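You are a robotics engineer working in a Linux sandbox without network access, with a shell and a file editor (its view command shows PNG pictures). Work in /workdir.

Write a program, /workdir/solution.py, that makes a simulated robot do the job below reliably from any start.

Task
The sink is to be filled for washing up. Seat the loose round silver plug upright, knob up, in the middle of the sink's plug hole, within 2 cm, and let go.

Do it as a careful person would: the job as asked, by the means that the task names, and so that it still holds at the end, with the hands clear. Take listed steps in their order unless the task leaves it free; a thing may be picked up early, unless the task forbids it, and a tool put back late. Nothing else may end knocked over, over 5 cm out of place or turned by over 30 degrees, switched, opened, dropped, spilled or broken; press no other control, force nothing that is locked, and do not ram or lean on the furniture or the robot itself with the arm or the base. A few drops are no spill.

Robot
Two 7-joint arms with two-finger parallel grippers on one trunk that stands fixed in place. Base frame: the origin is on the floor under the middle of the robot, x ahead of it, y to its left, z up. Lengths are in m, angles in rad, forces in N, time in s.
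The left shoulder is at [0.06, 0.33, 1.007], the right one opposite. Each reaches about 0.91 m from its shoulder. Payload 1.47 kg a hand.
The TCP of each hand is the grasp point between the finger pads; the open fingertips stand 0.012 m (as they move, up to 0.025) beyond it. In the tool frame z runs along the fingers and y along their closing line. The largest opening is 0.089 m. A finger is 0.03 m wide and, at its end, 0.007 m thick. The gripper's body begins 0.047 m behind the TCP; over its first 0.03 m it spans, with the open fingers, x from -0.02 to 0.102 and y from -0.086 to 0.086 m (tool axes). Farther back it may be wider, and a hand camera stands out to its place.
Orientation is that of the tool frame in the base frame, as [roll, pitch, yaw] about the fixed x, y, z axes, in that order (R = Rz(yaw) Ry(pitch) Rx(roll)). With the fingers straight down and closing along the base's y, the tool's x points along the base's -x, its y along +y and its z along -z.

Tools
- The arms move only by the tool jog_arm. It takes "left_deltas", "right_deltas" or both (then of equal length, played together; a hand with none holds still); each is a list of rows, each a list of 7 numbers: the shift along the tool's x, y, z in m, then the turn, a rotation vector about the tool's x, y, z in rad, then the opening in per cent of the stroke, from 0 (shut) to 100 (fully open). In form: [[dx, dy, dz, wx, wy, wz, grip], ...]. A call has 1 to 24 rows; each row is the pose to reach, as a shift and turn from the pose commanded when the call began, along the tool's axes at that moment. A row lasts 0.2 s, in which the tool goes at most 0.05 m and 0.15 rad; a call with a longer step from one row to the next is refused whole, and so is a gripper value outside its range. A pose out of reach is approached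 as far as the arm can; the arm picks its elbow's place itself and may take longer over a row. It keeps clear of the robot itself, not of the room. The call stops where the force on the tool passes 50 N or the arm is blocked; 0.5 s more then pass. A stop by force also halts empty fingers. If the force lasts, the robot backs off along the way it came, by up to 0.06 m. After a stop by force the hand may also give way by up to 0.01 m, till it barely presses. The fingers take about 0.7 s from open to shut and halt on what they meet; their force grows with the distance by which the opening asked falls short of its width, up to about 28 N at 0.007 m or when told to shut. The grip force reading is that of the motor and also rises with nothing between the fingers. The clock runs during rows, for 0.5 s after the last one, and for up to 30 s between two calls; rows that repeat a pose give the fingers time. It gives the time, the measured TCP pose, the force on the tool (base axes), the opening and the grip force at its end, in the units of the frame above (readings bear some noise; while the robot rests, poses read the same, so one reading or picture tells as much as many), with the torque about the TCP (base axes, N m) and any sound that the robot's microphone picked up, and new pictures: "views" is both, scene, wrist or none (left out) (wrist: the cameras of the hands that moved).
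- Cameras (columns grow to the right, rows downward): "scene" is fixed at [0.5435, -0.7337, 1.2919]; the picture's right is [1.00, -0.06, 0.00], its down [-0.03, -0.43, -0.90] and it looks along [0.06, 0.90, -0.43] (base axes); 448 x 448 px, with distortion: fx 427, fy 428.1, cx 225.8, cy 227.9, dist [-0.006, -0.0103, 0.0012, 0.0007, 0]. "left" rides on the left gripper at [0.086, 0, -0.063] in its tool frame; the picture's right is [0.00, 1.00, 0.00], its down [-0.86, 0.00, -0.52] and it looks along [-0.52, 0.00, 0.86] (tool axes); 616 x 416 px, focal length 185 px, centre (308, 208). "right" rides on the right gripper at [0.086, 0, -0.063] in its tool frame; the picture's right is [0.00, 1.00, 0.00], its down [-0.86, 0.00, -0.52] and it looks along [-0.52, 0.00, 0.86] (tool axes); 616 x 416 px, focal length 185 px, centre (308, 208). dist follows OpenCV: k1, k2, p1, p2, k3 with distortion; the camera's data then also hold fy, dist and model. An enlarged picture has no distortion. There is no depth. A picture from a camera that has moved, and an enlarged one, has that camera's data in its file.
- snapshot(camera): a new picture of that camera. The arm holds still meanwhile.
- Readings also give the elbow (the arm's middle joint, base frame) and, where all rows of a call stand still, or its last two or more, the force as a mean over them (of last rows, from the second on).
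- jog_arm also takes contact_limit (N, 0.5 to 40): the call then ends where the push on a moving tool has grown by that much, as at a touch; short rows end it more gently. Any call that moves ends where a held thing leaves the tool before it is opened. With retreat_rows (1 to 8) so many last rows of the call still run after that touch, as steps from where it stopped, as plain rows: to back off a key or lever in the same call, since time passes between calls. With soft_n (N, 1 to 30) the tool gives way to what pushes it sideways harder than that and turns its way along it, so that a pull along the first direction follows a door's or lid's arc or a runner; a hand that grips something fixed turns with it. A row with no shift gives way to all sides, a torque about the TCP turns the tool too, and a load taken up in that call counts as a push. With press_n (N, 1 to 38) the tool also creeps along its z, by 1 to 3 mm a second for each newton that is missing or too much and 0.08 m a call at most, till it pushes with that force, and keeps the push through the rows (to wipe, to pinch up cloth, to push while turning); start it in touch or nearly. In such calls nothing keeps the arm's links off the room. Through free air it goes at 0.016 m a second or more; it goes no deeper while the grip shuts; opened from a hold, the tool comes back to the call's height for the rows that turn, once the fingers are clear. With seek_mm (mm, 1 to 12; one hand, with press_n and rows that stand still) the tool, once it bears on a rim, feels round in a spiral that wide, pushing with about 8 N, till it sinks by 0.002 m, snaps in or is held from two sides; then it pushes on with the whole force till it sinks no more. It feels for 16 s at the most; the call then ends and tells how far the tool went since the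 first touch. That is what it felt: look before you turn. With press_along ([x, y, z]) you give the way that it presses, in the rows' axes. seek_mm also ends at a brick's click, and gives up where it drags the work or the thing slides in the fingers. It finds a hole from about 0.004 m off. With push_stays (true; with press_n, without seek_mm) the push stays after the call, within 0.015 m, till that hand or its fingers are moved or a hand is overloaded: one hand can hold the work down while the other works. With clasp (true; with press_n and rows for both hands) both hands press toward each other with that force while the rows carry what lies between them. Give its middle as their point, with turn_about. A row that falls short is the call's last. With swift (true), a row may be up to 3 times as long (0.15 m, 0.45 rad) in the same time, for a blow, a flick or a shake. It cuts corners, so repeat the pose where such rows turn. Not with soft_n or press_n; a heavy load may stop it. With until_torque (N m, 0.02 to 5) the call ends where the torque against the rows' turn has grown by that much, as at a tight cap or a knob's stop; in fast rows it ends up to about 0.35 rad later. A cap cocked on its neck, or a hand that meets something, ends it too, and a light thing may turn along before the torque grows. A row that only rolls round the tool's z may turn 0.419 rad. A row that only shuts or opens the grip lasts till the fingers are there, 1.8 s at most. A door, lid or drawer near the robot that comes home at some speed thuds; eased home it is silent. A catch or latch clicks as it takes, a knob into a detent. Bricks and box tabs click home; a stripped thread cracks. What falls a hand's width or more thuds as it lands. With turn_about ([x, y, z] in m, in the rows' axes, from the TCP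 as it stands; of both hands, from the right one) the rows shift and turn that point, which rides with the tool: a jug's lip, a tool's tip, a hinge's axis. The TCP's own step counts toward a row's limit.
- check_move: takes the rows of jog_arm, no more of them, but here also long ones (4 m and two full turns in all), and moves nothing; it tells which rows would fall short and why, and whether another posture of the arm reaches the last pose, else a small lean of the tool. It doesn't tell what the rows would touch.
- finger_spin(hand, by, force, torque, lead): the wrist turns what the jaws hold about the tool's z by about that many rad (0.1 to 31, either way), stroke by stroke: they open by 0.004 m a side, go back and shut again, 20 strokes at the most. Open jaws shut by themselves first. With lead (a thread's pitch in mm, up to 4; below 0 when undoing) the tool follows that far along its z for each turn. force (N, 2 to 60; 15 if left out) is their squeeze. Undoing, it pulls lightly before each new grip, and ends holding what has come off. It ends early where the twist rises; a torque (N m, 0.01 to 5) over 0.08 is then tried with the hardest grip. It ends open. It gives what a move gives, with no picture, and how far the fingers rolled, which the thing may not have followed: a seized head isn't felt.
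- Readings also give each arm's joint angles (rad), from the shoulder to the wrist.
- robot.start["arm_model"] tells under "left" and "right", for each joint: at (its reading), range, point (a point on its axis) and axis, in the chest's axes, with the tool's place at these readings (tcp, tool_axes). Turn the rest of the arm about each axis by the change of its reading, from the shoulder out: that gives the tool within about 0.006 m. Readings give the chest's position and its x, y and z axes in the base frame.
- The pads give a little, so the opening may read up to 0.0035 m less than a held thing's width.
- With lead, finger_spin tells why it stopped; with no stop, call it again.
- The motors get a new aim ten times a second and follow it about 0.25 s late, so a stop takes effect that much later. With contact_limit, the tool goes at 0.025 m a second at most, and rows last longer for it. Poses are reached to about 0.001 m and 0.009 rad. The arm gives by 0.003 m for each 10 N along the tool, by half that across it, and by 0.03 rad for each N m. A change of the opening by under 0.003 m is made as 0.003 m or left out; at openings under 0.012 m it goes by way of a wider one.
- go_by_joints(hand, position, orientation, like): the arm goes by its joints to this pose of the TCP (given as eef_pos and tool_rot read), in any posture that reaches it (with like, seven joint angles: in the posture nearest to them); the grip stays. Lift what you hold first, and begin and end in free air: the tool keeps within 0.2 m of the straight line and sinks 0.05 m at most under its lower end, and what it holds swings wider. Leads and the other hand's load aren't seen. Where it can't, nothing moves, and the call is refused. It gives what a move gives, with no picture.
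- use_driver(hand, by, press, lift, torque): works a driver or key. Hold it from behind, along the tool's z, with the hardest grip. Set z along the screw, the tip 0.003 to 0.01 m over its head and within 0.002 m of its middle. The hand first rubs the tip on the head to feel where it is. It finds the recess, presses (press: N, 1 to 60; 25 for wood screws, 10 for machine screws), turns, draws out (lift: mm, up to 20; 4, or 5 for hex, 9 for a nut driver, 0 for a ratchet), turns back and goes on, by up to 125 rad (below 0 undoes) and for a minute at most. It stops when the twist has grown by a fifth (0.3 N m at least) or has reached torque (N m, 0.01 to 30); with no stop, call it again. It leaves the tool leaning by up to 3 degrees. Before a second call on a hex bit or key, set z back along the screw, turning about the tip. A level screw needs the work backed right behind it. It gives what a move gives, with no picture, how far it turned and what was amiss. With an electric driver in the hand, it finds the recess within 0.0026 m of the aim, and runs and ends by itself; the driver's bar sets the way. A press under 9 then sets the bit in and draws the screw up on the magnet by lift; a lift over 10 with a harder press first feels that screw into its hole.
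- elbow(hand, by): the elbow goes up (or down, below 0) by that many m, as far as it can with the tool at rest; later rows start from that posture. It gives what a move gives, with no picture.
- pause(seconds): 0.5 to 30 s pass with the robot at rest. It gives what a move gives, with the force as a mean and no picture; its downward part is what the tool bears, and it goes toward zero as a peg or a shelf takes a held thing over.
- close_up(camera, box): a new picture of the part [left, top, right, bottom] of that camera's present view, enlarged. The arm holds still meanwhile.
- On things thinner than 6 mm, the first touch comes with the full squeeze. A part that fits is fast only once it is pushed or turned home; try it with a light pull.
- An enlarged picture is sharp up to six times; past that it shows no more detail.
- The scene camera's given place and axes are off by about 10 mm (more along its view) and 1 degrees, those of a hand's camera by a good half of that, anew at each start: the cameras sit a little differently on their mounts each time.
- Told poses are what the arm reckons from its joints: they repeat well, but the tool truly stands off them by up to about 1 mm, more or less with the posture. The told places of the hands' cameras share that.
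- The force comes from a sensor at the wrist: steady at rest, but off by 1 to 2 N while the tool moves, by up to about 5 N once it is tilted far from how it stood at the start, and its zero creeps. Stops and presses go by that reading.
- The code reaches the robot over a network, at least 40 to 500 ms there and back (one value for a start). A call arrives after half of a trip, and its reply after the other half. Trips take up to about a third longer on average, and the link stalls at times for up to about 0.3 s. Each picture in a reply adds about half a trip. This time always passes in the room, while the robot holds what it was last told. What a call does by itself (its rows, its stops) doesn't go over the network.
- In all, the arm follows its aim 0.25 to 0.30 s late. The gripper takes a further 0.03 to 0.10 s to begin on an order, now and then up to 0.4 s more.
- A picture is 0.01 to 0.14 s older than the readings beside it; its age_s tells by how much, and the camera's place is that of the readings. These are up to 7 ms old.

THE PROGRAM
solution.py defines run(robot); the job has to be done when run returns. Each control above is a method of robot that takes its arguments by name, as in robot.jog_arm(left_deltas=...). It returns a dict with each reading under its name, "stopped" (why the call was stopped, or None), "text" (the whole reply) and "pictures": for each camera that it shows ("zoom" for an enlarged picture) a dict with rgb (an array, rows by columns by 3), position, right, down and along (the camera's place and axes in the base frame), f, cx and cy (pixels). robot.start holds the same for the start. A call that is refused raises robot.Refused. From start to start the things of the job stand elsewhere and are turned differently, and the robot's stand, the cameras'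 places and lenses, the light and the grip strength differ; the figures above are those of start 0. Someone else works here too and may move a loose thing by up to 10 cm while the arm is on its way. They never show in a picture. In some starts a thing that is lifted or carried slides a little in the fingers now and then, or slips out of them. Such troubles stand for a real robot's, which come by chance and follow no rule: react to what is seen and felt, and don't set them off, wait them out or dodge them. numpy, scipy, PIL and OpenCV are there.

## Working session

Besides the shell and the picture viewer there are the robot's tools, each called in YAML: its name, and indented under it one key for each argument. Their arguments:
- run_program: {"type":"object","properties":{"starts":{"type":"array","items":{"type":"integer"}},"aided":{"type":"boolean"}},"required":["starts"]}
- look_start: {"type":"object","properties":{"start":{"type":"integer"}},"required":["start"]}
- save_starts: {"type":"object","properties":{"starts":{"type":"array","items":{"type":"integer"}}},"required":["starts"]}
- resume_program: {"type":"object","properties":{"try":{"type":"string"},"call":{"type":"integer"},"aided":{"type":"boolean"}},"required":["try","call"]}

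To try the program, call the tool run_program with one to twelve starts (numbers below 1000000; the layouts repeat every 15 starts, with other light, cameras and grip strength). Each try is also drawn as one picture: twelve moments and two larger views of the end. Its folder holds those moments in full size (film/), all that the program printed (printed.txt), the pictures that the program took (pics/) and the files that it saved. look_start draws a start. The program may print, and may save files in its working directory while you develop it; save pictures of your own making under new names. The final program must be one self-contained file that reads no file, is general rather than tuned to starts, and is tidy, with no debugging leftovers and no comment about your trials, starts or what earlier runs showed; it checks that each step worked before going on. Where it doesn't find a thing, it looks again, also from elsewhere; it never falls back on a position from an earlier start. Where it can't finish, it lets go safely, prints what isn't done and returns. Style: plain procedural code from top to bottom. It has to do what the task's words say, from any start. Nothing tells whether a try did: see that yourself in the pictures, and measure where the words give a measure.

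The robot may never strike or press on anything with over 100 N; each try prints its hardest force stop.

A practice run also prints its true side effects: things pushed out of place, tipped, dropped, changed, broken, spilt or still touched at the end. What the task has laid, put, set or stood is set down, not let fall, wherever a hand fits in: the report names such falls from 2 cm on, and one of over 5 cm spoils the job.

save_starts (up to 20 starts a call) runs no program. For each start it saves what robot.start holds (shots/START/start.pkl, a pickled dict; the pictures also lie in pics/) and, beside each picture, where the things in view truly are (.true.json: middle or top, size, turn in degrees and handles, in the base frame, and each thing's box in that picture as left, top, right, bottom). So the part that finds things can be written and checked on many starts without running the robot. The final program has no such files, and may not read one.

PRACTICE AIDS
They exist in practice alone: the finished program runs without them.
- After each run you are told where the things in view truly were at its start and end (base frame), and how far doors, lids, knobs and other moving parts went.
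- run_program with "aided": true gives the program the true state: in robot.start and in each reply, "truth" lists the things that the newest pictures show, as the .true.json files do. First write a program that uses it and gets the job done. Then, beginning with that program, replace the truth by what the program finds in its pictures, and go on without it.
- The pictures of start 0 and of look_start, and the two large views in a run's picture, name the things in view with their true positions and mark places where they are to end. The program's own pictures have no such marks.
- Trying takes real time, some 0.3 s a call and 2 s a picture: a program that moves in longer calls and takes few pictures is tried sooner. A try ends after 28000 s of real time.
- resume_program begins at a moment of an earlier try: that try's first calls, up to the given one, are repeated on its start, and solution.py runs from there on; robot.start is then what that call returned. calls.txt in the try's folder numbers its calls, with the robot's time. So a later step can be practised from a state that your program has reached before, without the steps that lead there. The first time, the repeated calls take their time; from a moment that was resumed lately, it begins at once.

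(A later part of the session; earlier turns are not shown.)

run_program:
  starts: [5,8,20,23,35,38,0,1]
  aided: true

```text
start 5: the program ran to its end; ended at 92 s after 47 calls; force stops 0; side effects: none; picture: runs/022_start5/film.png
truly, at the start (base frame, m): plug middle [0.705, 0.069, 0.925], turned 0.0 degrees; kitchen sink plug hole top [0.873, -0.225, 0.74], turned -90.0 degrees; microwave door middle [0.758, 0.556, 0.991], turned to 0.0 degrees (shut 0.0, open 100.0); microwave power dial middle [0.73, 0.326, 1.044], turned to 180.0 degrees (shut 0.0, open 180.0)
truly, at the end (base frame, m): plug middle [0.873, -0.225, 0.754], turned -27.0 degrees; kitchen sink plug hole top [0.873, -0.225, 0.74], turned -90.0 degrees; tap lever middle [1.078, -0.285, 0.982], turned to 0.0 degrees (shut 0.0, open 40.0); tap spout middle [1.039, -0.292, 1.182], turned to 60.0 degrees (shut 0.0, open 60.0); microwave door middle [0.758, 0.556, 0.991], turned to 0.0 degrees (shut 0.0, open 100.0); microwave power dial middle [0.73, 0.326, 1.044], turned to 180.0 degrees (shut 0.0, open 180.0)
truly, parts that move: microwave door turns from 0 (shut) to 100 (open) degrees: 0 at the start, 0 to 0 on the way, 0 at the end; microwave power dial turns from 0 (shut) to 180 (open) degrees: 180 at the start, 180 to 180 on the way, 180 at the end; microwave timer dial turns from 0 (shut) to 300 (open) degrees: -0 at the start, -0 to -0 on the way, -0 at the end; tap lever turns from 0 (shut) to 40 (open) degrees: 0 at the start, 0 to 0 on the way, 0 at the end; tap spout turns from 0 (shut) to 60 (open) degrees: 60 at the start, 60 to 60 on the way, 60 at the end
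PLUG [-0.168  0.295  0.191] up 0.65 (true [-0.169  0.295  0.194] 3); grip True dz -3.5; MOVE az 112 lean 27; carry False 47.8 [0.669 0.164 0.93 ]; The plug slipped from the fingers; looking again.
PLUG [-0.205  0.39   0.192] up 0.77 (true [-0.205  0.389  0.192] 0); grip True dz -4.7; carry True 78.5 ; PLUG [-0.001  0.001  0.028] up 0.65 (true [-0.001 -0.     0.023] 0); Done: the plug stands knob up, 2 mm from the middle of the plug hole.

start 8: the program ran to its end; ended at 103 s after 63 calls; force stops 0; side effects: none; picture: runs/022_start8/film.png
truly, at the start (base frame, m): plug middle [0.705, 0.069, 0.925], turned 0.0 degrees; kitchen sink plug hole top [0.873, -0.225, 0.74], turned -90.0 degrees; microwave power dial middle [0.73, 0.326, 1.044], turned to 180.0 degrees (shut 0.0, open 180.0); microwave timer dial middle [0.73, 0.326, 0.947], turned to -0.0 degrees (shut 0.0, open 300.0)
truly, at the end (base frame, m): plug middle [0.871, -0.225, 0.755], turned -29.0 degrees; kitchen sink plug hole top [0.873, -0.225, 0.74], turned -90.0 degrees; microwave power dial middle [0.73, 0.326, 1.044], turned to 180.0 degrees (shut 0.0, open 180.0); microwave timer dial middle [0.73, 0.326, 0.947], turned to -0.0 degrees (shut 0.0, open 300.0)
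truly, parts that move: microwave power dial turns from 0 (shut) to 180 (open) degrees: 180 at the start, 180 to 180 on the way, 180 at the end; microwave timer dial turns from 0 (shut) to 300 (open) degrees: -0 at the start, -0 to -0 on the way, -0 at the end; tap lever turns from 0 (shut) to 40 (open) degrees: 0 at the start, 0 to 0 on the way, 0 at the end; microwave door turns from 0 (shut) to 100 (open) degrees: 0 at the start, 0 to 0 on the way, 0 at the end
PLUG [-0.167  0.296  0.191] up 0.62 (true [-0.168  0.295  0.195] 3); grip True dz -4.3; MOVE az 74 lean 35; carry False 47.2 [0.733 0.167 0.932]; The plug slipped from the fingers; looking again.
PLUG [-0.139  0.393  0.191] up 0.73 (true [-0.138  0.392  0.193] 0); grip True dz -3.2; [NOTE 66.7 ['stopped in row 4 (right hand): the held thing left the tool; the commanded pose is now the measured one']] carry False 66.7 [0.735 0.168 0.973]; The plug slipped from the fingers; looking again.
[NOTE 68.2 ['right hand out of reach, approached as far as the arm can: row 4 (row 4: the arm is stretched; short by 0.013 m and 0.0 rad)']] PLUG [-0.136  0.394  0.192] up 0.72 (true [-0.136  0.393  0.193] 0); grip True dz -2.6; carry True 92.8 ; PLUG [-0.003  0.     0.023] up 0.73 (true [-0.001  0.     0.025] 3); Done: the plug stands knob up, 3 mm from the middle of the plug hole.

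start 20: the program ran to its end; ended at 73 s after 47 calls; force stops 0; side effects: none; picture: runs/022_start20/film.png
truly, at the start (base frame, m): plug middle [0.705, 0.069, 0.925], turned 0.0 degrees; kitchen sink plug hole top [0.873, -0.225, 0.74], turned -90.0 degrees; microwave door middle [0.758, 0.556, 0.991], turned to 0.0 degrees (shut 0.0, open 100.0); microwave power dial middle [0.73, 0.326, 1.044], turned to 180.0 degrees (shut 0.0, open 180.0)
truly, at the end (base frame, m): plug middle [0.87, -0.226, 0.754], turned -27.0 degrees; kitchen sink plug hole top [0.873, -0.225, 0.74], turned -90.0 degrees; tap lever middle [1.078, -0.285, 0.982], turned to 0.0 degrees (shut 0.0, open 40.0); tap spout middle [1.039, -0.292, 1.182], turned to 60.0 degrees (shut 0.0, open 60.0); microwave door middle [0.758, 0.556, 0.991], turned to 0.0 degrees (shut 0.0, open 100.0); microwave power dial middle [0.73, 0.326, 1.044], turned to 180.0 degrees (shut 0.0, open 180.0)
truly, parts that move: microwave door turns from 0 (shut) to 100 (open) degrees: 0 at the start, 0 to 0 on the way, 0 at the end; microwave power dial turns from 0 (shut) to 180 (open) degrees: 180 at the start, 180 to 180 on the way, 180 at the end; microwave timer dial turns from 0 (shut) to 300 (open) degrees: -0 at the start, -0 to -0 on the way, -0 at the end; tap lever turns from 0 (shut) to 40 (open) degrees: 0 at the start, 0 to 0 on the way, 0 at the end; tap spout turns from 0 (shut) to 60 (open) degrees: 60 at the start, 60 to 60 on the way, 60 at the end; microwave turntable turns from 0 (shut) to 90 (open) degrees: 0 at the start, 0 to 0 on the way, 0 at the end
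PLUG [-0.168  0.295  0.189] up 0.64 (true [-0.167  0.295  0.194] 3); grip True dz -2.4; MOVE az 54 lean 39; carry False 39.9 [0.763 0.148 0.934]; The plug slipped from the fingers; looking again.
PLUG [-0.108  0.375  0.191] up 0.72 (true [-0.106  0.376  0.192] 0); grip True dz -1.7; carry True 63.0 ; PLUG [-0.003 -0.001  0.019] up 0.68 (true [-0.002 -0.001  0.023] 1); Done: the plug stands knob up, 3 mm from the middle of the plug hole.

start 23: the program ran to its end; ended at 94 s after 48 calls; force stops 0; side effects: none; picture: runs/022_start23/film.png
truly, at the start (base frame, m): plug middle [0.705, 0.069, 0.925], turned 0.0 degrees; kitchen sink plug hole top [0.873, -0.225, 0.74], turned -90.0 degrees; microwave power dial middle [0.73, 0.326, 1.044], turned to 180.0 degrees (shut 0.0, open 180.0)
truly, at the end (base frame, m): plug middle [0.872, -0.227, 0.756], turned -28.0 degrees; kitchen sink plug hole top [0.873, -0.225, 0.74], turned -90.0 degrees; microwave power dial middle [0.73, 0.326, 1.044], turned to 180.0 degrees (shut 0.0, open 180.0)
truly, parts that move: microwave power dial turns from 0 (shut) to 180 (open) degrees: 180 at the start, 180 to 180 on the way, 180 at the end; microwave timer dial turns from 0 (shut) to 300 (open) degrees: -0 at the start, -0 to -0 on the way, -0 at the end; tap lever turns from 0 (shut) to 40 (open) degrees: 0 at the start, 0 to 0 on the way, 0 at the end; microwave door turns from 0 (shut) to 100 (open) degrees: 0 at the start, 0 to 0 on the way, 0 at the end
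PLUG [-0.168  0.295  0.189] up 0.64 (true [-0.167  0.295  0.194] 3); grip True dz -1.7; MOVE az 73 lean 35; carry False 50.2 [0.735 0.163 0.932]; The plug slipped from the fingers; looking again.
PLUG [-0.136  0.388  0.191] up 0.75 (true [-0.134  0.389  0.192] 0); grip True dz -2.6; carry True 80.1 ; PLUG [-0.002 -0.002  0.024] up 0.74 (true [ 0.001 -0.002  0.025] 4); Done: the plug stands knob up, 2 mm from the middle of the plug hole.

start 35: the program ran to its end; ended at 117 s after 57 calls; force stops 0; side effects: none; picture: runs/022_start35/film.png
truly, at the start (base frame, m): plug middle [0.705, 0.069, 0.925], turned 0.0 degrees; kitchen sink plug hole top [0.873, -0.225, 0.74], turned -90.0 degrees; microwave power dial middle [0.73, 0.326, 1.044], turned to 180.0 degrees (shut 0.0, open 180.0); microwave timer dial middle [0.73, 0.326, 0.947], turned to -0.0 degrees (shut 0.0, open 300.0)
truly, at the end (base frame, m): plug middle [0.874, -0.225, 0.755], turned -28.0 degrees; kitchen sink plug hole top [0.873, -0.225, 0.74], turned -90.0 degrees; microwave power dial middle [0.73, 0.326, 1.044], turned to 180.0 degrees (shut 0.0, open 180.0); microwave timer dial middle [0.73, 0.326, 0.947], turned to -0.0 degrees (shut 0.0, open 300.0)
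truly, parts that move: microwave power dial turns from 0 (shut) to 180 (open) degrees: 180 at the start, 180 to 180 on the way, 180 at the end; microwave timer dial turns from 0 (shut) to 300 (open) degrees: -0 at the start, -0 to -0 on the way, -0 at the end; tap lever turns from 0 (shut) to 40 (open) degrees: 0 at the start, 0 to 0 on the way, 0 at the end; microwave door turns from 0 (shut) to 100 (open) degrees: 0 at the start, 0 to 0 on the way, 0 at the end
PLUG [-0.167  0.296  0.19 ] up 0.63 (true [-0.169  0.296  0.194] 3); grip True dz -2.3; MOVE az 113 lean 27; carry False 57.3 [0.667 0.162 0.931]; The plug slipped from the fingers; looking again.
PLUG [-0.206  0.389  0.192] up 0.77 (true [-0.207  0.389  0.192] 0); The plug is not where it was seen, or the way to it is blocked; looking again.
PLUG [-0.272  0.331  0.191] up 0.88 (true [-0.273  0.33   0.192] 0); grip True dz -4.1; carry True 102.4 ; PLUG [-0.001  0.001  0.024] up 0.62 (true [-0.     0.001  0.024] 0); Done: the plug stands knob up, 1 mm from the middle of the plug hole.

start 38: the program ran to its end; ended at 66 s after 40 calls; force stops 0; side effects: none; picture: runs/022_start38/film.png
truly, at the start (base frame, m): plug middle [0.705, 0.069, 0.925], turned 0.0 degrees; kitchen sink plug hole top [0.873, -0.225, 0.74], turned -90.0 degrees; microwave power dial middle [0.73, 0.326, 1.044], turned to 180.0 degrees (shut 0.0, open 180.0)
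truly, at the end (base frame, m): plug middle [0.839, 0.116, 0.923], turned -1.0 degrees; kitchen sink plug hole top [0.873, -0.225, 0.74], turned -90.0 degrees; microwave power dial middle [0.73, 0.326, 1.044], turned to 180.0 degrees (shut 0.0, open 180.0); microwave timer dial middle [0.73, 0.326, 0.947], turned to -0.0 degrees (shut 0.0, open 300.0)
truly, parts that move: microwave power dial turns from 0 (shut) to 180 (open) degrees: 180 at the start, 180 to 180 on the way, 180 at the end; microwave timer dial turns from 0 (shut) to 300 (open) degrees: -0 at the start, -0 to -0 on the way, -0 at the end; tap spout turns from 0 (shut) to 60 (open) degrees: 60 at the start, 60 to 60 on the way, 60 at the end; tap lever turns from 0 (shut) to 40 (open) degrees: 0 at the start, 0 to 0 on the way, 0 at the end; microwave door turns from 0 (shut) to 100 (open) degrees: 0 at the start, 0 to 0 on the way, 0 at the end; microwave turntable turns from 0 (shut) to 90 (open) degrees: 0 at the start, 0 to 0 on the way, 0 at the end
PLUG [-0.167  0.296  0.19 ] up 0.63 (true [-0.169  0.295  0.194] 3); grip True dz -4.2; MOVE az 38 lean 41; carry False 49.4 [0.786 0.13  0.935]; The plug slipped from the fingers; looking again.
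PLUG [-0.085  0.357  0.192] up 0.73 (true [-0.086  0.357  0.192] 0); The plug is not where it was seen, or the way to it is blocked; looking again.
PLUG [-0.034  0.341  0.193] up 0.69 (true [-0.035  0.341  0.192] 0); Not done: the plug is not seated, because the plug or its hole is out of reach.

start 0: the program ran to its end; ended at 90 s after 47 calls; force stops 0; side effects: none; picture: runs/022_start0/film.png
truly, at the start (base frame, m): plug middle [0.655, 0.069, 0.925], turned 0.0 degrees; kitchen sink plug hole top [0.823, -0.225, 0.74], turned -90.0 degrees; microwave door middle [0.708, 0.556, 0.991], turned to 0.0 degrees (shut 0.0, open 100.0); microwave power dial middle [0.68, 0.326, 1.044], turned to 180.0 degrees (shut 0.0, open 180.0); microwave timer dial middle [0.68, 0.326, 0.947], turned to -0.0 degrees (shut 0.0, open 300.0)
truly, at the end (base frame, m): plug middle [0.824, -0.225, 0.754], turned -28.0 degrees; kitchen sink plug hole top [0.823, -0.225, 0.74], turned -90.0 degrees; microwave door middle [0.708, 0.556, 0.991], turned to 0.0 degrees (shut 0.0, open 100.0); tub of dish soap middle [0.745, -0.605, 0.932], turned 0.0 degrees; microwave power dial middle [0.68, 0.326, 1.044], turned to 180.0 degrees (shut 0.0, open 180.0); microwave timer dial middle [0.68, 0.326, 0.947], turned to -0.0 degrees (shut 0.0, open 300.0)
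truly, parts that move: microwave door turns from 0 (shut) to 100 (open) degrees: 0 at the start, 0 to 0 on the way, 0 at the end; microwave power dial turns from 0 (shut) to 180 (open) degrees: 180 at the start, 180 to 180 on the way, 180 at the end; microwave timer dial turns from 0 (shut) to 300 (open) degrees: -0 at the start, -0 to -0 on the way, -0 at the end; tap spout turns from 0 (shut) to 60 (open) degrees: 60 at the start, 60 to 60 on the way, 60 at the end; tap lever turns from 0 (shut) to 40 (open) degrees: 0 at the start, 0 to 0 on the way, 0 at the end; microwave turntable turns from 0 (shut) to 90 (open) degrees: 0 at the start, 0 to 0 on the way, 0 at the end
PLUG [-0.168  0.295  0.19 ] up 0.68 (true [-0.168  0.296  0.193] 3); grip True dz -4.5; MOVE az 96 lean 19; carry False 47.4 [0.645 0.169 0.929]; The plug slipped from the fingers; looking again.
PLUG [-0.178  0.395  0.19 ] up 0.76 (true [-0.178  0.395  0.191] 0); grip True dz -4.2; carry True 76.3 ; PLUG [ 0.   -0.    0.02] up 0.63 (true [0.001 0.001 0.022] 0); Done: the plug stands knob up, 0 mm from the middle of the plug hole.

start 1: the program ran to its end; ended at 176 s after 86 calls; force stops 0; side effects: none; picture: runs/022_start1/film.png
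truly, at the start (base frame, m): plug middle [0.655, 0.019, 0.925], turned 0.0 degrees; kitchen sink plug hole top [0.823, -0.275, 0.74], turned -90.0 degrees; microwave power dial middle [0.68, 0.276, 1.044], turned to 180.0 degrees (shut 0.0, open 180.0); microwave timer dial middle [0.68, 0.276, 0.947], turned to -0.0 degrees (shut 0.0, open 300.0)
truly, at the end (base frame, m): plug middle [0.823, -0.276, 0.754], turned -13.0 degrees; kitchen sink plug hole top [0.823, -0.275, 0.74], turned -90.0 degrees; tap spout middle [0.989, -0.342, 1.182], turned to 60.0 degrees (shut 0.0, open 60.0); microwave power dial middle [0.68, 0.276, 1.044], turned to 180.0 degrees (shut 0.0, open 180.0); microwave door middle [0.708, 0.506, 0.991], turned to 0.0 degrees (shut 0.0, open 100.0); microwave timer dial middle [0.68, 0.276, 0.947], turned to -0.0 degrees (shut 0.0, open 300.0)
truly, parts that move: microwave power dial turns from 0 (shut) to 180 (open) degrees: 180 at the start, 180 to 180 on the way, 180 at the end; microwave timer dial turns from 0 (shut) to 300 (open) degrees: -0 at the start, -0 to -0 on the way, -0 at the end; microwave door turns from 0 (shut) to 100 (open) degrees: 0 at the start, 0 to 0 on the way, 0 at the end; tap spout turns from 0 (shut) to 60 (open) degrees: 60 at the start, 60 to 60 on the way, 60 at the end; tap lever turns from 0 (shut) to 40 (open) degrees: 0 at the start, 0 to 0 on the way, 0 at the end; microwave turntable turns from 0 (shut) to 90 (open) degrees: 0 at the start, 0 to 0 on the way, 0 at the end; left sink unit sink cupboard door turns from 0 (shut) to 94 (open) degrees: 0 at the start, 0 to 0 on the way, 0 at the end; right sink unit sink cupboard door turns from 0 (shut) to 94 (open) degrees: 0 at the start, 0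 to 0 on the way, 0 at the end
PLUG [-0.168  0.295  0.192] up 0.71 (true [-0.169  0.296  0.192] 3); grip True dz -5.2; MOVE az 50 lean 23; [NOTE 46.6 ['stopped in row 5 (right hand): the held thing left the tool; the commanded pose is now the measured one']] carry False 53.1 [0.717 0.093 0.924]; The plug slipped from the fingers; looking again.
PLUG [-0.135  0.335  0.192] up 0.76 (true [-0.136  0.336  0.19 ] 0); [NOTE 61.0 ['right hand out of reach, approached as far as the arm can: row 5 (row 5: the arm is stretched; short by 0.006 m and 0.017 rad)']] grip True dz -6.4; [NOTE 76.5 ['heard: thud', 'stopped in row 7 (right hand): the held thing left the tool; the commanded pose is now the measured one']] carry False 76.5 [ 0.743 -0.151  0.976]; The plug slipped from the fingers; looking again.
PLUG [-0.097  0.178  0.022] up 0.81 (true [-0.097  0.179  0.02 ] 0); plan [-80. -20.   0.] [-80. -20.   0.] to 0; grip True dz -2.2; shift True; PLUG [-0.075 -0.04   0.022] up 0.73 (true [-0.075 -0.039  0.02 ] 0); grip True dz -5.3; carry True 161.6 ; PLUG [-0.001 -0.     0.028] up 0.64 (true [-0.001 -0.     0.021] 0); Done: the plug stands knob up, 1 mm from the middle of the plug hole.
```

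```bash
cd /workdir && cp core.py solution.py && cp core.py core_v3.py && grep -nE "open\(|pickle|truth|_TXT|import " solution.py
```

```text
10:from types import SimpleNamespace
12:import cv2
13:import numpy as np
14:from scipy.ndimage import map_coordinates
15:from scipy.optimize import least_squares
16:from scipy.spatial.transform import Rotation
```

run_program:
  starts: [49,50,51,52,53,54,55,56,57,58,59,60]

```text
start 49: the program ran to its end; ended at 55 s after 32 calls; force stops 0; side effects: none; picture: runs/023_start49/film.png
truly, at the start (base frame, m): plug middle [0.655, 0.019, 0.925], turned 0.0 degrees; kitchen sink plug hole top [0.823, -0.275, 0.74], turned -90.0 degrees; microwave door middle [0.708, 0.506, 0.991], turned to 0.0 degrees (shut 0.0, open 100.0); microwave power dial middle [0.68, 0.276, 1.044], turned to 180.0 degrees (shut 0.0, open 180.0); microwave timer dial middle [0.68, 0.276, 0.947], turned to -0.0 degrees (shut 0.0, open 300.0)
truly, at the end (base frame, m): plug middle [0.824, -0.276, 0.755], turned -27.0 degrees; kitchen sink plug hole top [0.823, -0.275, 0.74], turned -90.0 degrees; tap lever middle [1.028, -0.335, 0.982], turned to 0.0 degrees (shut 0.0, open 40.0); tap spout middle [0.989, -0.342, 1.182], turned to 60.0 degrees (shut 0.0, open 60.0); microwave door middle [0.708, 0.506, 0.991], turned to 0.0 degrees (shut 0.0, open 100.0); microwave power dial middle [0.68, 0.276, 1.044], turned to 180.0 degrees (shut 0.0, open 180.0); tub of dish soap middle [0.896, -0.655, 0.932], turned 0.0 degrees; microwave timer dial middle [0.68, 0.276, 0.947], turned to -0.0 degrees (shut 0.0, open 300.0)
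truly, parts that move: microwave door turns from 0 (shut) to 100 (open) degrees: 0 at the start, 0 to 0 on the way, 0 at the end; microwave power dial turns from 0 (shut) to 180 (open) degrees: 180 at the start, 180 to 180 on the way, 180 at the end; microwave timer dial turns from 0 (shut) to 300 (open) degrees: -0 at the start, -0 to -0 on the way, -0 at the end; tap lever turns from 0 (shut) to 40 (open) degrees: 0 at the start, 0 to 0 on the way, 0 at the end; tap spout turns from 0 (shut) to 60 (open) degrees: 60 at the start, 60 to 60 on the way, 60 at the end
Done: the plug stands knob up, 1 mm from the middle of the plug hole.

start 50: the program ran to its end; ended at 147 s after 78 calls; force stops 0; side effects: none; picture: runs/023_start50/film.png
truly, at the start (base frame, m): plug middle [0.705, 0.069, 0.925], turned 0.0 degrees; kitchen sink plug hole top [0.873, -0.225, 0.74], turned -90.0 degrees; microwave door middle [0.758, 0.556, 0.991], turned to 0.0 degrees (shut 0.0, open 100.0); microwave power dial middle [0.73, 0.326, 1.044], turned to 180.0 degrees (shut 0.0, open 180.0)
truly, at the end (base frame, m): plug middle [0.874, -0.225, 0.754], turned -34.0 degrees; kitchen sink plug hole top [0.873, -0.225, 0.74], turned -90.0 degrees; tap lever middle [1.078, -0.285, 0.982], turned to 0.0 degrees (shut 0.0, open 40.0); tap spout middle [1.039, -0.292, 1.182], turned to 60.0 degrees (shut 0.0, open 60.0); microwave door middle [0.758, 0.556, 0.991], turned to 0.0 degrees (shut 0.0, open 100.0); microwave power dial middle [0.73, 0.326, 1.044], turned to 180.0 degrees (shut 0.0, open 180.0)
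truly, parts that move: microwave door turns from 0 (shut) to 100 (open) degrees: 0 at the start, 0 to 0 on the way, 0 at the end; microwave power dial turns from 0 (shut) to 180 (open) degrees: 180 at the start, 180 to 180 on the way, 180 at the end; microwave timer dial turns from 0 (shut) to 300 (open) degrees: -0 at the start, -0 to -0 on the way, -0 at the end; tap lever turns from 0 (shut) to 40 (open) degrees: 0 at the start, 0 to 0 on the way, 0 at the end; tap spout turns from 0 (shut) to 60 (open) degrees: 60 at the start, 60 to 60 on the way, 60 at the end; left sink unit sink cupboard door turns from 0 (shut) to 94 (open) degrees: 0 at the start, 0 to 0 on the way, 0 at the end; right sink unit sink cupboard door turns from 0 (shut) to 94 (open) degrees: 0 at the start, 0 to 0 on the way, 0 at the end
The plug slipped from the fingers; looking again.
The plug slipped from the fingers; looking again.
Done: the plug stands knob up, 1 mm from the middle of the plug hole.

start 51: the program ran to its end; ended at 65 s after 33 calls; force stops 0; side effects: none; picture: runs/023_start51/film.png
truly, at the start (base frame, m): plug middle [0.655, 0.069, 0.925], turned 0.0 degrees; kitchen sink plug hole top [0.823, -0.225, 0.74], turned -90.0 degrees; microwave power dial middle [0.68, 0.326, 1.044], turned to 180.0 degrees (shut 0.0, open 180.0); microwave timer dial middle [0.68, 0.326, 0.947], turned to -0.0 degrees (shut 0.0, open 300.0)
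truly, at the end (base frame, m): plug middle [0.825, -0.226, 0.755], turned -27.0 degrees; kitchen sink plug hole top [0.823, -0.225, 0.74], turned -90.0 degrees; microwave power dial middle [0.68, 0.326, 1.044], turned to 180.0 degrees (shut 0.0, open 180.0); tub of dish soap middle [0.851, -0.605, 0.932], turned 0.0 degrees; microwave timer dial middle [0.68, 0.326, 0.947], turned to -0.0 degrees (shut 0.0, open 300.0); microwave door middle [0.708, 0.556, 0.991], turned to 0.0 degrees (shut 0.0, open 100.0)
truly, parts that move: microwave power dial turns from 0 (shut) to 180 (open) degrees: 180 at the start, 180 to 180 on the way, 180 at the end; microwave timer dial turns from 0 (shut) to 300 (open) degrees: -0 at the start, -0 to -0 on the way, -0 at the end; microwave door turns from 0 (shut) to 100 (open) degrees: 0 at the start, 0 to 0 on the way, 0 at the end; tap spout turns from 0 (shut) to 60 (open) degrees: 60 at the start, 60 to 60 on the way, 60 at the end; tap lever turns from 0 (shut) to 40 (open) degrees: 0 at the start, 0 to 0 on the way, 0 at the end
Done: the plug stands knob up, 1 mm from the middle of the plug hole.

start 52: the program ran to its end; ended at 68 s after 33 calls; force stops 0; side effects: none; picture: runs/023_start52/film.png
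truly, at the start (base frame, m): plug middle [0.655, 0.069, 0.925], turned 0.0 degrees; kitchen sink plug hole top [0.823, -0.225, 0.74], turned -90.0 degrees; microwave power dial middle [0.68, 0.326, 1.044], turned to 180.0 degrees (shut 0.0, open 180.0); microwave timer dial middle [0.68, 0.326, 0.947], turned to -0.0 degrees (shut 0.0, open 300.0)
truly, at the end (base frame, m): plug middle [0.822, -0.225, 0.755], turned -28.0 degrees; kitchen sink plug hole top [0.823, -0.225, 0.74], turned -90.0 degrees; tap spout middle [0.989, -0.292, 1.182], turned to 60.0 degrees (shut 0.0, open 60.0); microwave power dial middle [0.68, 0.326, 1.044], turned to 180.0 degrees (shut 0.0, open 180.0); microwave timer dial middle [0.68, 0.326, 0.947], turned to -0.0 degrees (shut 0.0, open 300.0); microwave door middle [0.708, 0.556, 0.991], turned to 0.0 degrees (shut 0.0, open 100.0)
truly, parts that move: microwave power dial turns from 0 (shut) to 180 (open) degrees: 180 at the start, 180 to 180 on the way, 180 at the end; microwave timer dial turns from 0 (shut) to 300 (open) degrees: -0 at the start, -0 to -0 on the way, -0 at the end; microwave door turns from 0 (shut) to 100 (open) degrees: 0 at the start, 0 to 0 on the way, 0 at the end; tap spout turns from 0 (shut) to 60 (open) degrees: 60 at the start, 60 to 60 on the way, 60 at the end; tap lever turns from 0 (shut) to 40 (open) degrees: 0 at the start, 0 to 0 on the way, 0 at the end
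Done: the plug stands knob up, 0 mm from the middle of the plug hole.

start 53: the program ran to its end; ended at 55 s after 33 calls; force stops 0; side effects: none; picture: runs/023_start53/film.png
truly, at the start (base frame, m): plug middle [0.705, 0.069, 0.925], turned 0.0 degrees; kitchen sink plug hole top [0.873, -0.225, 0.74], turned -90.0 degrees; microwave power dial middle [0.73, 0.326, 1.044], turned to 180.0 degrees (shut 0.0, open 180.0)
truly, at the end (base frame, m): plug middle [0.875, -0.226, 0.755], turned -26.0 degrees; kitchen sink plug hole top [0.873, -0.225, 0.74], turned -90.0 degrees; tap spout middle [1.039, -0.292, 1.182], turned to 60.0 degrees (shut 0.0, open 60.0); microwave power dial middle [0.73, 0.326, 1.044], turned to 180.0 degrees (shut 0.0, open 180.0)
truly, parts that move: microwave power dial turns from 0 (shut) to 180 (open) degrees: 180 at the start, 180 to 180 on the way, 180 at the end; microwave timer dial turns from 0 (shut) to 300 (open) degrees: -0 at the start, -0 to -0 on the way, -0 at the end; tap spout turns from 0 (shut) to 60 (open) degrees: 60 at the start, 60 to 60 on the way, 60 at the end; tap lever turns from 0 (shut) to 40 (open) degrees: 0 at the start, 0 to 0 on the way, 0 at the end
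Done: the plug stands knob up, 1 mm from the middle of the plug hole.

start 54: the program ran to its end; ended at 52 s after 33 calls; force stops 0; side effects: none; picture: runs/023_start54/film.png
truly, at the start (base frame, m): plug middle [0.655, 0.069, 0.925], turned 0.0 degrees; kitchen sink plug hole top [0.823, -0.225, 0.74], turned -90.0 degrees; microwave power dial middle [0.68, 0.326, 1.044], turned to 180.0 degrees (shut 0.0, open 180.0)
truly, at the end (base frame, m): plug middle [0.824, -0.225, 0.755], turned -28.0 degrees; kitchen sink plug hole top [0.823, -0.225, 0.74], turned -90.0 degrees; tap spout middle [0.989, -0.292, 1.182], turned to 60.0 degrees (shut 0.0, open 60.0); tub of dish soap middle [0.848, -0.605, 0.932], turned 0.0 degrees; microwave door middle [0.708, 0.556, 0.991], turned to 0.0 degrees (shut 0.0, open 100.0)
truly, parts that move: microwave power dial turns from 0 (shut) to 180 (open) degrees: 180 at the start, 180 to 180 on the way, 180 at the end; microwave timer dial turns from 0 (shut) to 300 (open) degrees: -0 at the start, -0 to -0 on the way, -0 at the end; microwave door turns from 0 (shut) to 100 (open) degrees: 0 at the start, 0 to 0 on the way, 0 at the end; tap spout turns from 0 (shut) to 60 (open) degrees: 60 at the start, 60 to 60 on the way, 60 at the end; tap lever turns from 0 (shut) to 40 (open) degrees: 0 at the start, 0 to 0 on the way, 0 at the end
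Done: the plug stands knob up, 0 mm from the middle of the plug hole.

start 55: the program ran to its end; ended at 51 s after 32 calls; force stops 0; side effects: none; picture: runs/023_start55/film.png
truly, at the start (base frame, m): plug middle [0.655, 0.019, 0.925], turned 0.0 degrees; kitchen sink plug hole top [0.823, -0.275, 0.74], turned -90.0 degrees; microwave door middle [0.708, 0.506, 0.991], turned to 0.0 degrees (shut 0.0, open 100.0); microwave power dial middle [0.68, 0.276, 1.044], turned to 180.0 degrees (shut 0.0, open 180.0); microwave timer dial middle [0.68, 0.276, 0.947], turned to -0.0 degrees (shut 0.0, open 300.0)
truly, at the end (base frame, m): plug middle [0.821, -0.276, 0.756], turned -32.0 degrees; kitchen sink plug hole top [0.823, -0.275, 0.74], turned -90.0 degrees; tap lever middle [1.028, -0.335, 0.982], turned to 0.0 degrees (shut 0.0, open 40.0); tap spout middle [0.989, -0.342, 1.182], turned to 60.0 degrees (shut 0.0, open 60.0); microwave door middle [0.708, 0.506, 0.991], turned to 0.0 degrees (shut 0.0, open 100.0); microwave power dial middle [0.68, 0.276, 1.044], turned to 180.0 degrees (shut 0.0, open 180.0); microwave timer dial middle [0.68, 0.276, 0.947], turned to -0.0 degrees (shut 0.0, open 300.0)
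truly, parts that move: microwave door turns from 0 (shut) to 100 (open) degrees: 0 at the start, 0 to 0 on the way, 0 at the end; microwave power dial turns from 0 (shut) to 180 (open) degrees: 180 at the start, 180 to 180 on the way, 180 at the end; microwave timer dial turns from 0 (shut) to 300 (open) degrees: -0 at the start, -0 to -0 on the way, -0 at the end; tap lever turns from 0 (shut) to 40 (open) degrees: 0 at the start, 0 to 0 on the way, 0 at the end; tap spout turns from 0 (shut) to 60 (open) degrees: 60 at the start, 60 to 60 on the way, 60 at the end
Done: the plug stands knob up, 2 mm from the middle of the plug hole.

start 56: the program ran to its end; ended at 68 s after 45 calls; force stops 0; side effects: none; picture: runs/023_start56/film.png
truly, at the start (base frame, m): plug middle [0.655, 0.069, 0.925], turned 0.0 degrees; kitchen sink plug hole top [0.823, -0.225, 0.74], turned -90.0 degrees; microwave power dial middle [0.68, 0.326, 1.044], turned to 180.0 degrees (shut 0.0, open 180.0); microwave timer dial middle [0.68, 0.326, 0.947], turned to -0.0 degrees (shut 0.0, open 300.0)
truly, at the end (base frame, m): plug middle [0.824, -0.225, 0.755], turned -29.0 degrees; kitchen sink plug hole top [0.823, -0.225, 0.74], turned -90.0 degrees; tap spout middle [0.989, -0.292, 1.182], turned to 60.0 degrees (shut 0.0, open 60.0); microwave power dial middle [0.68, 0.326, 1.044], turned to 180.0 degrees (shut 0.0, open 180.0); tub of dish soap middle [0.887, -0.605, 0.932], turned 0.0 degrees; microwave door middle [0.708, 0.556, 0.991], turned to 0.0 degrees (shut 0.0, open 100.0)
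truly, parts that move: microwave power dial turns from 0 (shut) to 180 (open) degrees: 180 at the start, 180 to 180 on the way, 180 at the end; microwave timer dial turns from 0 (shut) to 300 (open) degrees: -0 at the start, -0 to -0 on the way, -0 at the end; microwave door turns from 0 (shut) to 100 (open) degrees: 0 at the start, 0 to 0 on the way, 0 at the end; tap spout turns from 0 (shut) to 60 (open) degrees: 60 at the start, 60 to 60 on the way, 60 at the end; tap lever turns from 0 (shut) to 40 (open) degrees: 0 at the start, 0 to 0 on the way, 0 at the end
The plug slipped from the fingers; looking again.
Done: the plug stands knob up, 0 mm from the middle of the plug hole.

start 57: the program ran to its end; ended at 58 s after 33 calls; force stops 0; side effects: none; picture: runs/023_start57/film.png
truly, at the start (base frame, m): plug middle [0.655, 0.069, 0.925], turned 0.0 degrees; kitchen sink plug hole top [0.823, -0.225, 0.74], turned -90.0 degrees; microwave power dial middle [0.68, 0.326, 1.044], turned to 180.0 degrees (shut 0.0, open 180.0)
truly, at the end (base frame, m): plug middle [0.822, -0.225, 0.755], turned -27.0 degrees; kitchen sink plug hole top [0.823, -0.225, 0.74], turned -90.0 degrees; tap spout middle [0.989, -0.292, 1.182], turned to 60.0 degrees (shut 0.0, open 60.0); tub of dish soap middle [0.753, -0.605, 0.932], turned 0.0 degrees; microwave power dial middle [0.68, 0.326, 1.044], turned to 180.0 degrees (shut 0.0, open 180.0); microwave timer dial middle [0.68, 0.326, 0.947], turned to -0.0 degrees (shut 0.0, open 300.0)
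truly, parts that move: microwave power dial turns from 0 (shut) to 180 (open) degrees: 180 at the start, 180 to 180 on the way, 180 at the end; microwave timer dial turns from 0 (shut) to 300 (open) degrees: -0 at the start, -0 to -0 on the way, -0 at the end; tap spout turns from 0 (shut) to 60 (open) degrees: 60 at the start, 60 to 60 on the way, 60 at the end; tap lever turns from 0 (shut) to 40 (open) degrees: 0 at the start, 0 to 0 on the way, 0 at the end
Done: the plug stands knob up, 2 mm from the middle of the plug hole.

start 58: the program ran to its end; ended at 48 s after 32 calls; force stops 0; side effects: none; picture: runs/023_start58/film.png
truly, at the start (base frame, m): plug middle [0.655, 0.069, 0.925], turned 0.0 degrees; kitchen sink plug hole top [0.823, -0.225, 0.74], turned -90.0 degrees; microwave door middle [0.708, 0.556, 0.991], turned to 0.0 degrees (shut 0.0, open 100.0); microwave power dial middle [0.68, 0.326, 1.044], turned to 180.0 degrees (shut 0.0, open 180.0); microwave timer dial middle [0.68, 0.326, 0.947], turned to -0.0 degrees (shut 0.0, open 300.0)
truly, at the end (base frame, m): plug middle [0.824, -0.226, 0.755], turned -28.0 degrees; kitchen sink plug hole top [0.823, -0.225, 0.74], turned -90.0 degrees; microwave door middle [0.708, 0.556, 0.991], turned to 0.0 degrees (shut 0.0, open 100.0); tub of dish soap middle [0.761, -0.605, 0.932], turned 0.0 degrees; microwave power dial middle [0.68, 0.326, 1.044], turned to 180.0 degrees (shut 0.0, open 180.0); microwave timer dial middle [0.68, 0.326, 0.947], turned to -0.0 degrees (shut 0.0, open 300.0)
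truly, parts that move: microwave door turns from 0 (shut) to 100 (open) degrees: 0 at the start, 0 to 0 on the way, 0 at the end; microwave power dial turns from 0 (shut) to 180 (open) degrees: 180 at the start, 180 to 180 on the way, 180 at the end; microwave timer dial turns from 0 (shut) to 300 (open) degrees: -0 at the start, -0 to -0 on the way, -0 at the end; tap spout turns from 0 (shut) to 60 (open) degrees: 60 at the start, 60 to 60 on the way, 60 at the end; tap lever turns from 0 (shut) to 40 (open) degrees: 0 at the start, 0 to 0 on the way, 0 at the end
Done: the plug stands knob up, 2 mm from the middle of the plug hole.

start 59: the program ran to its end; ended at 63 s after 33 calls; force stops 0; side effects: none; picture: runs/023_start59/film.png
truly, at the start (base frame, m): plug middle [0.655, 0.069, 0.925], turned 0.0 degrees; kitchen sink plug hole top [0.823, -0.225, 0.74], turned -90.0 degrees; microwave power dial middle [0.68, 0.326, 1.044], turned to 180.0 degrees (shut 0.0, open 180.0); microwave timer dial middle [0.68, 0.326, 0.947], turned to -0.0 degrees (shut 0.0, open 300.0)
truly, at the end (base frame, m): plug middle [0.823, -0.225, 0.755], turned -27.0 degrees; kitchen sink plug hole top [0.823, -0.225, 0.74], turned -90.0 degrees; microwave power dial middle [0.68, 0.326, 1.044], turned to 180.0 degrees (shut 0.0, open 180.0); tub of dish soap middle [0.761, -0.605, 0.932], turned 0.0 degrees; microwave timer dial middle [0.68, 0.326, 0.947], turned to -0.0 degrees (shut 0.0, open 300.0); microwave door middle [0.708, 0.556, 0.991], turned to 0.0 degrees (shut 0.0, open 100.0)
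truly, parts that move: microwave power dial turns from 0 (shut) to 180 (open) degrees: 180 at the start, 180 to 180 on the way, 180 at the end; microwave timer dial turns from 0 (shut) to 300 (open) degrees: -0 at the start, -0 to -0 on the way, -0 at the end; microwave door turns from 0 (shut) to 100 (open) degrees: 0 at the start, 0 to 0 on the way, 0 at the end; tap spout turns from 0 (shut) to 60 (open) degrees: 60 at the start, 60 to 60 on the way, 60 at the end; tap lever turns from 0 (shut) to 40 (open) degrees: 0 at the start, 0 to 0 on the way, 0 at the end
Done: the plug stands knob up, 1 mm from the middle of the plug hole.

start 60: the program ran to its end; ended at 51 s after 32 calls; force stops 0; side effects: none; picture: runs/023_start60/film.png
truly, at the start (base frame, m): plug middle [0.655, 0.069, 0.925], turned 0.0 degrees; kitchen sink plug hole top [0.823, -0.225, 0.74], turned -90.0 degrees; microwave door middle [0.708, 0.556, 0.991], turned to 0.0 degrees (shut 0.0, open 100.0); microwave power dial middle [0.68, 0.326, 1.044], turned to 180.0 degrees (shut 0.0, open 180.0); microwave timer dial middle [0.68, 0.326, 0.947], turned to -0.0 degrees (shut 0.0, open 300.0)
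truly, at the end (base frame, m): plug middle [0.824, -0.225, 0.755], turned -28.0 degrees; kitchen sink plug hole top [0.823, -0.225, 0.74], turned -90.0 degrees; tap lever middle [1.028, -0.285, 0.982], turned to 0.0 degrees (shut 0.0, open 40.0); tap spout middle [0.989, -0.292, 1.182], turned to 60.0 degrees (shut 0.0, open 60.0); microwave door middle [0.708, 0.556, 0.991], turned to 0.0 degrees (shut 0.0, open 100.0); tub of dish soap middle [0.745, -0.605, 0.932], turned 0.0 degrees
truly, parts that move: microwave door turns from 0 (shut) to 100 (open) degrees: 0 at the start, 0 to 0 on the way, 0 at the end; microwave power dial turns from 0 (shut) to 180 (open) degrees: 180 at the start, 180 to 180 on the way, 180 at the end; microwave timer dial turns from 0 (shut) to 300 (open) degrees: -0 at the start, -0 to -0 on the way, -0 at the end; tap spout turns from 0 (shut) to 60 (open) degrees: 60 at the start, 60 to 60 on the way, 60 at the end; tap lever turns from 0 (shut) to 40 (open) degrees: 0 at the start, 0 to 0 on the way, 0 at the end
Done: the plug stands knob up, 2 mm from the middle of the plug hole.
```

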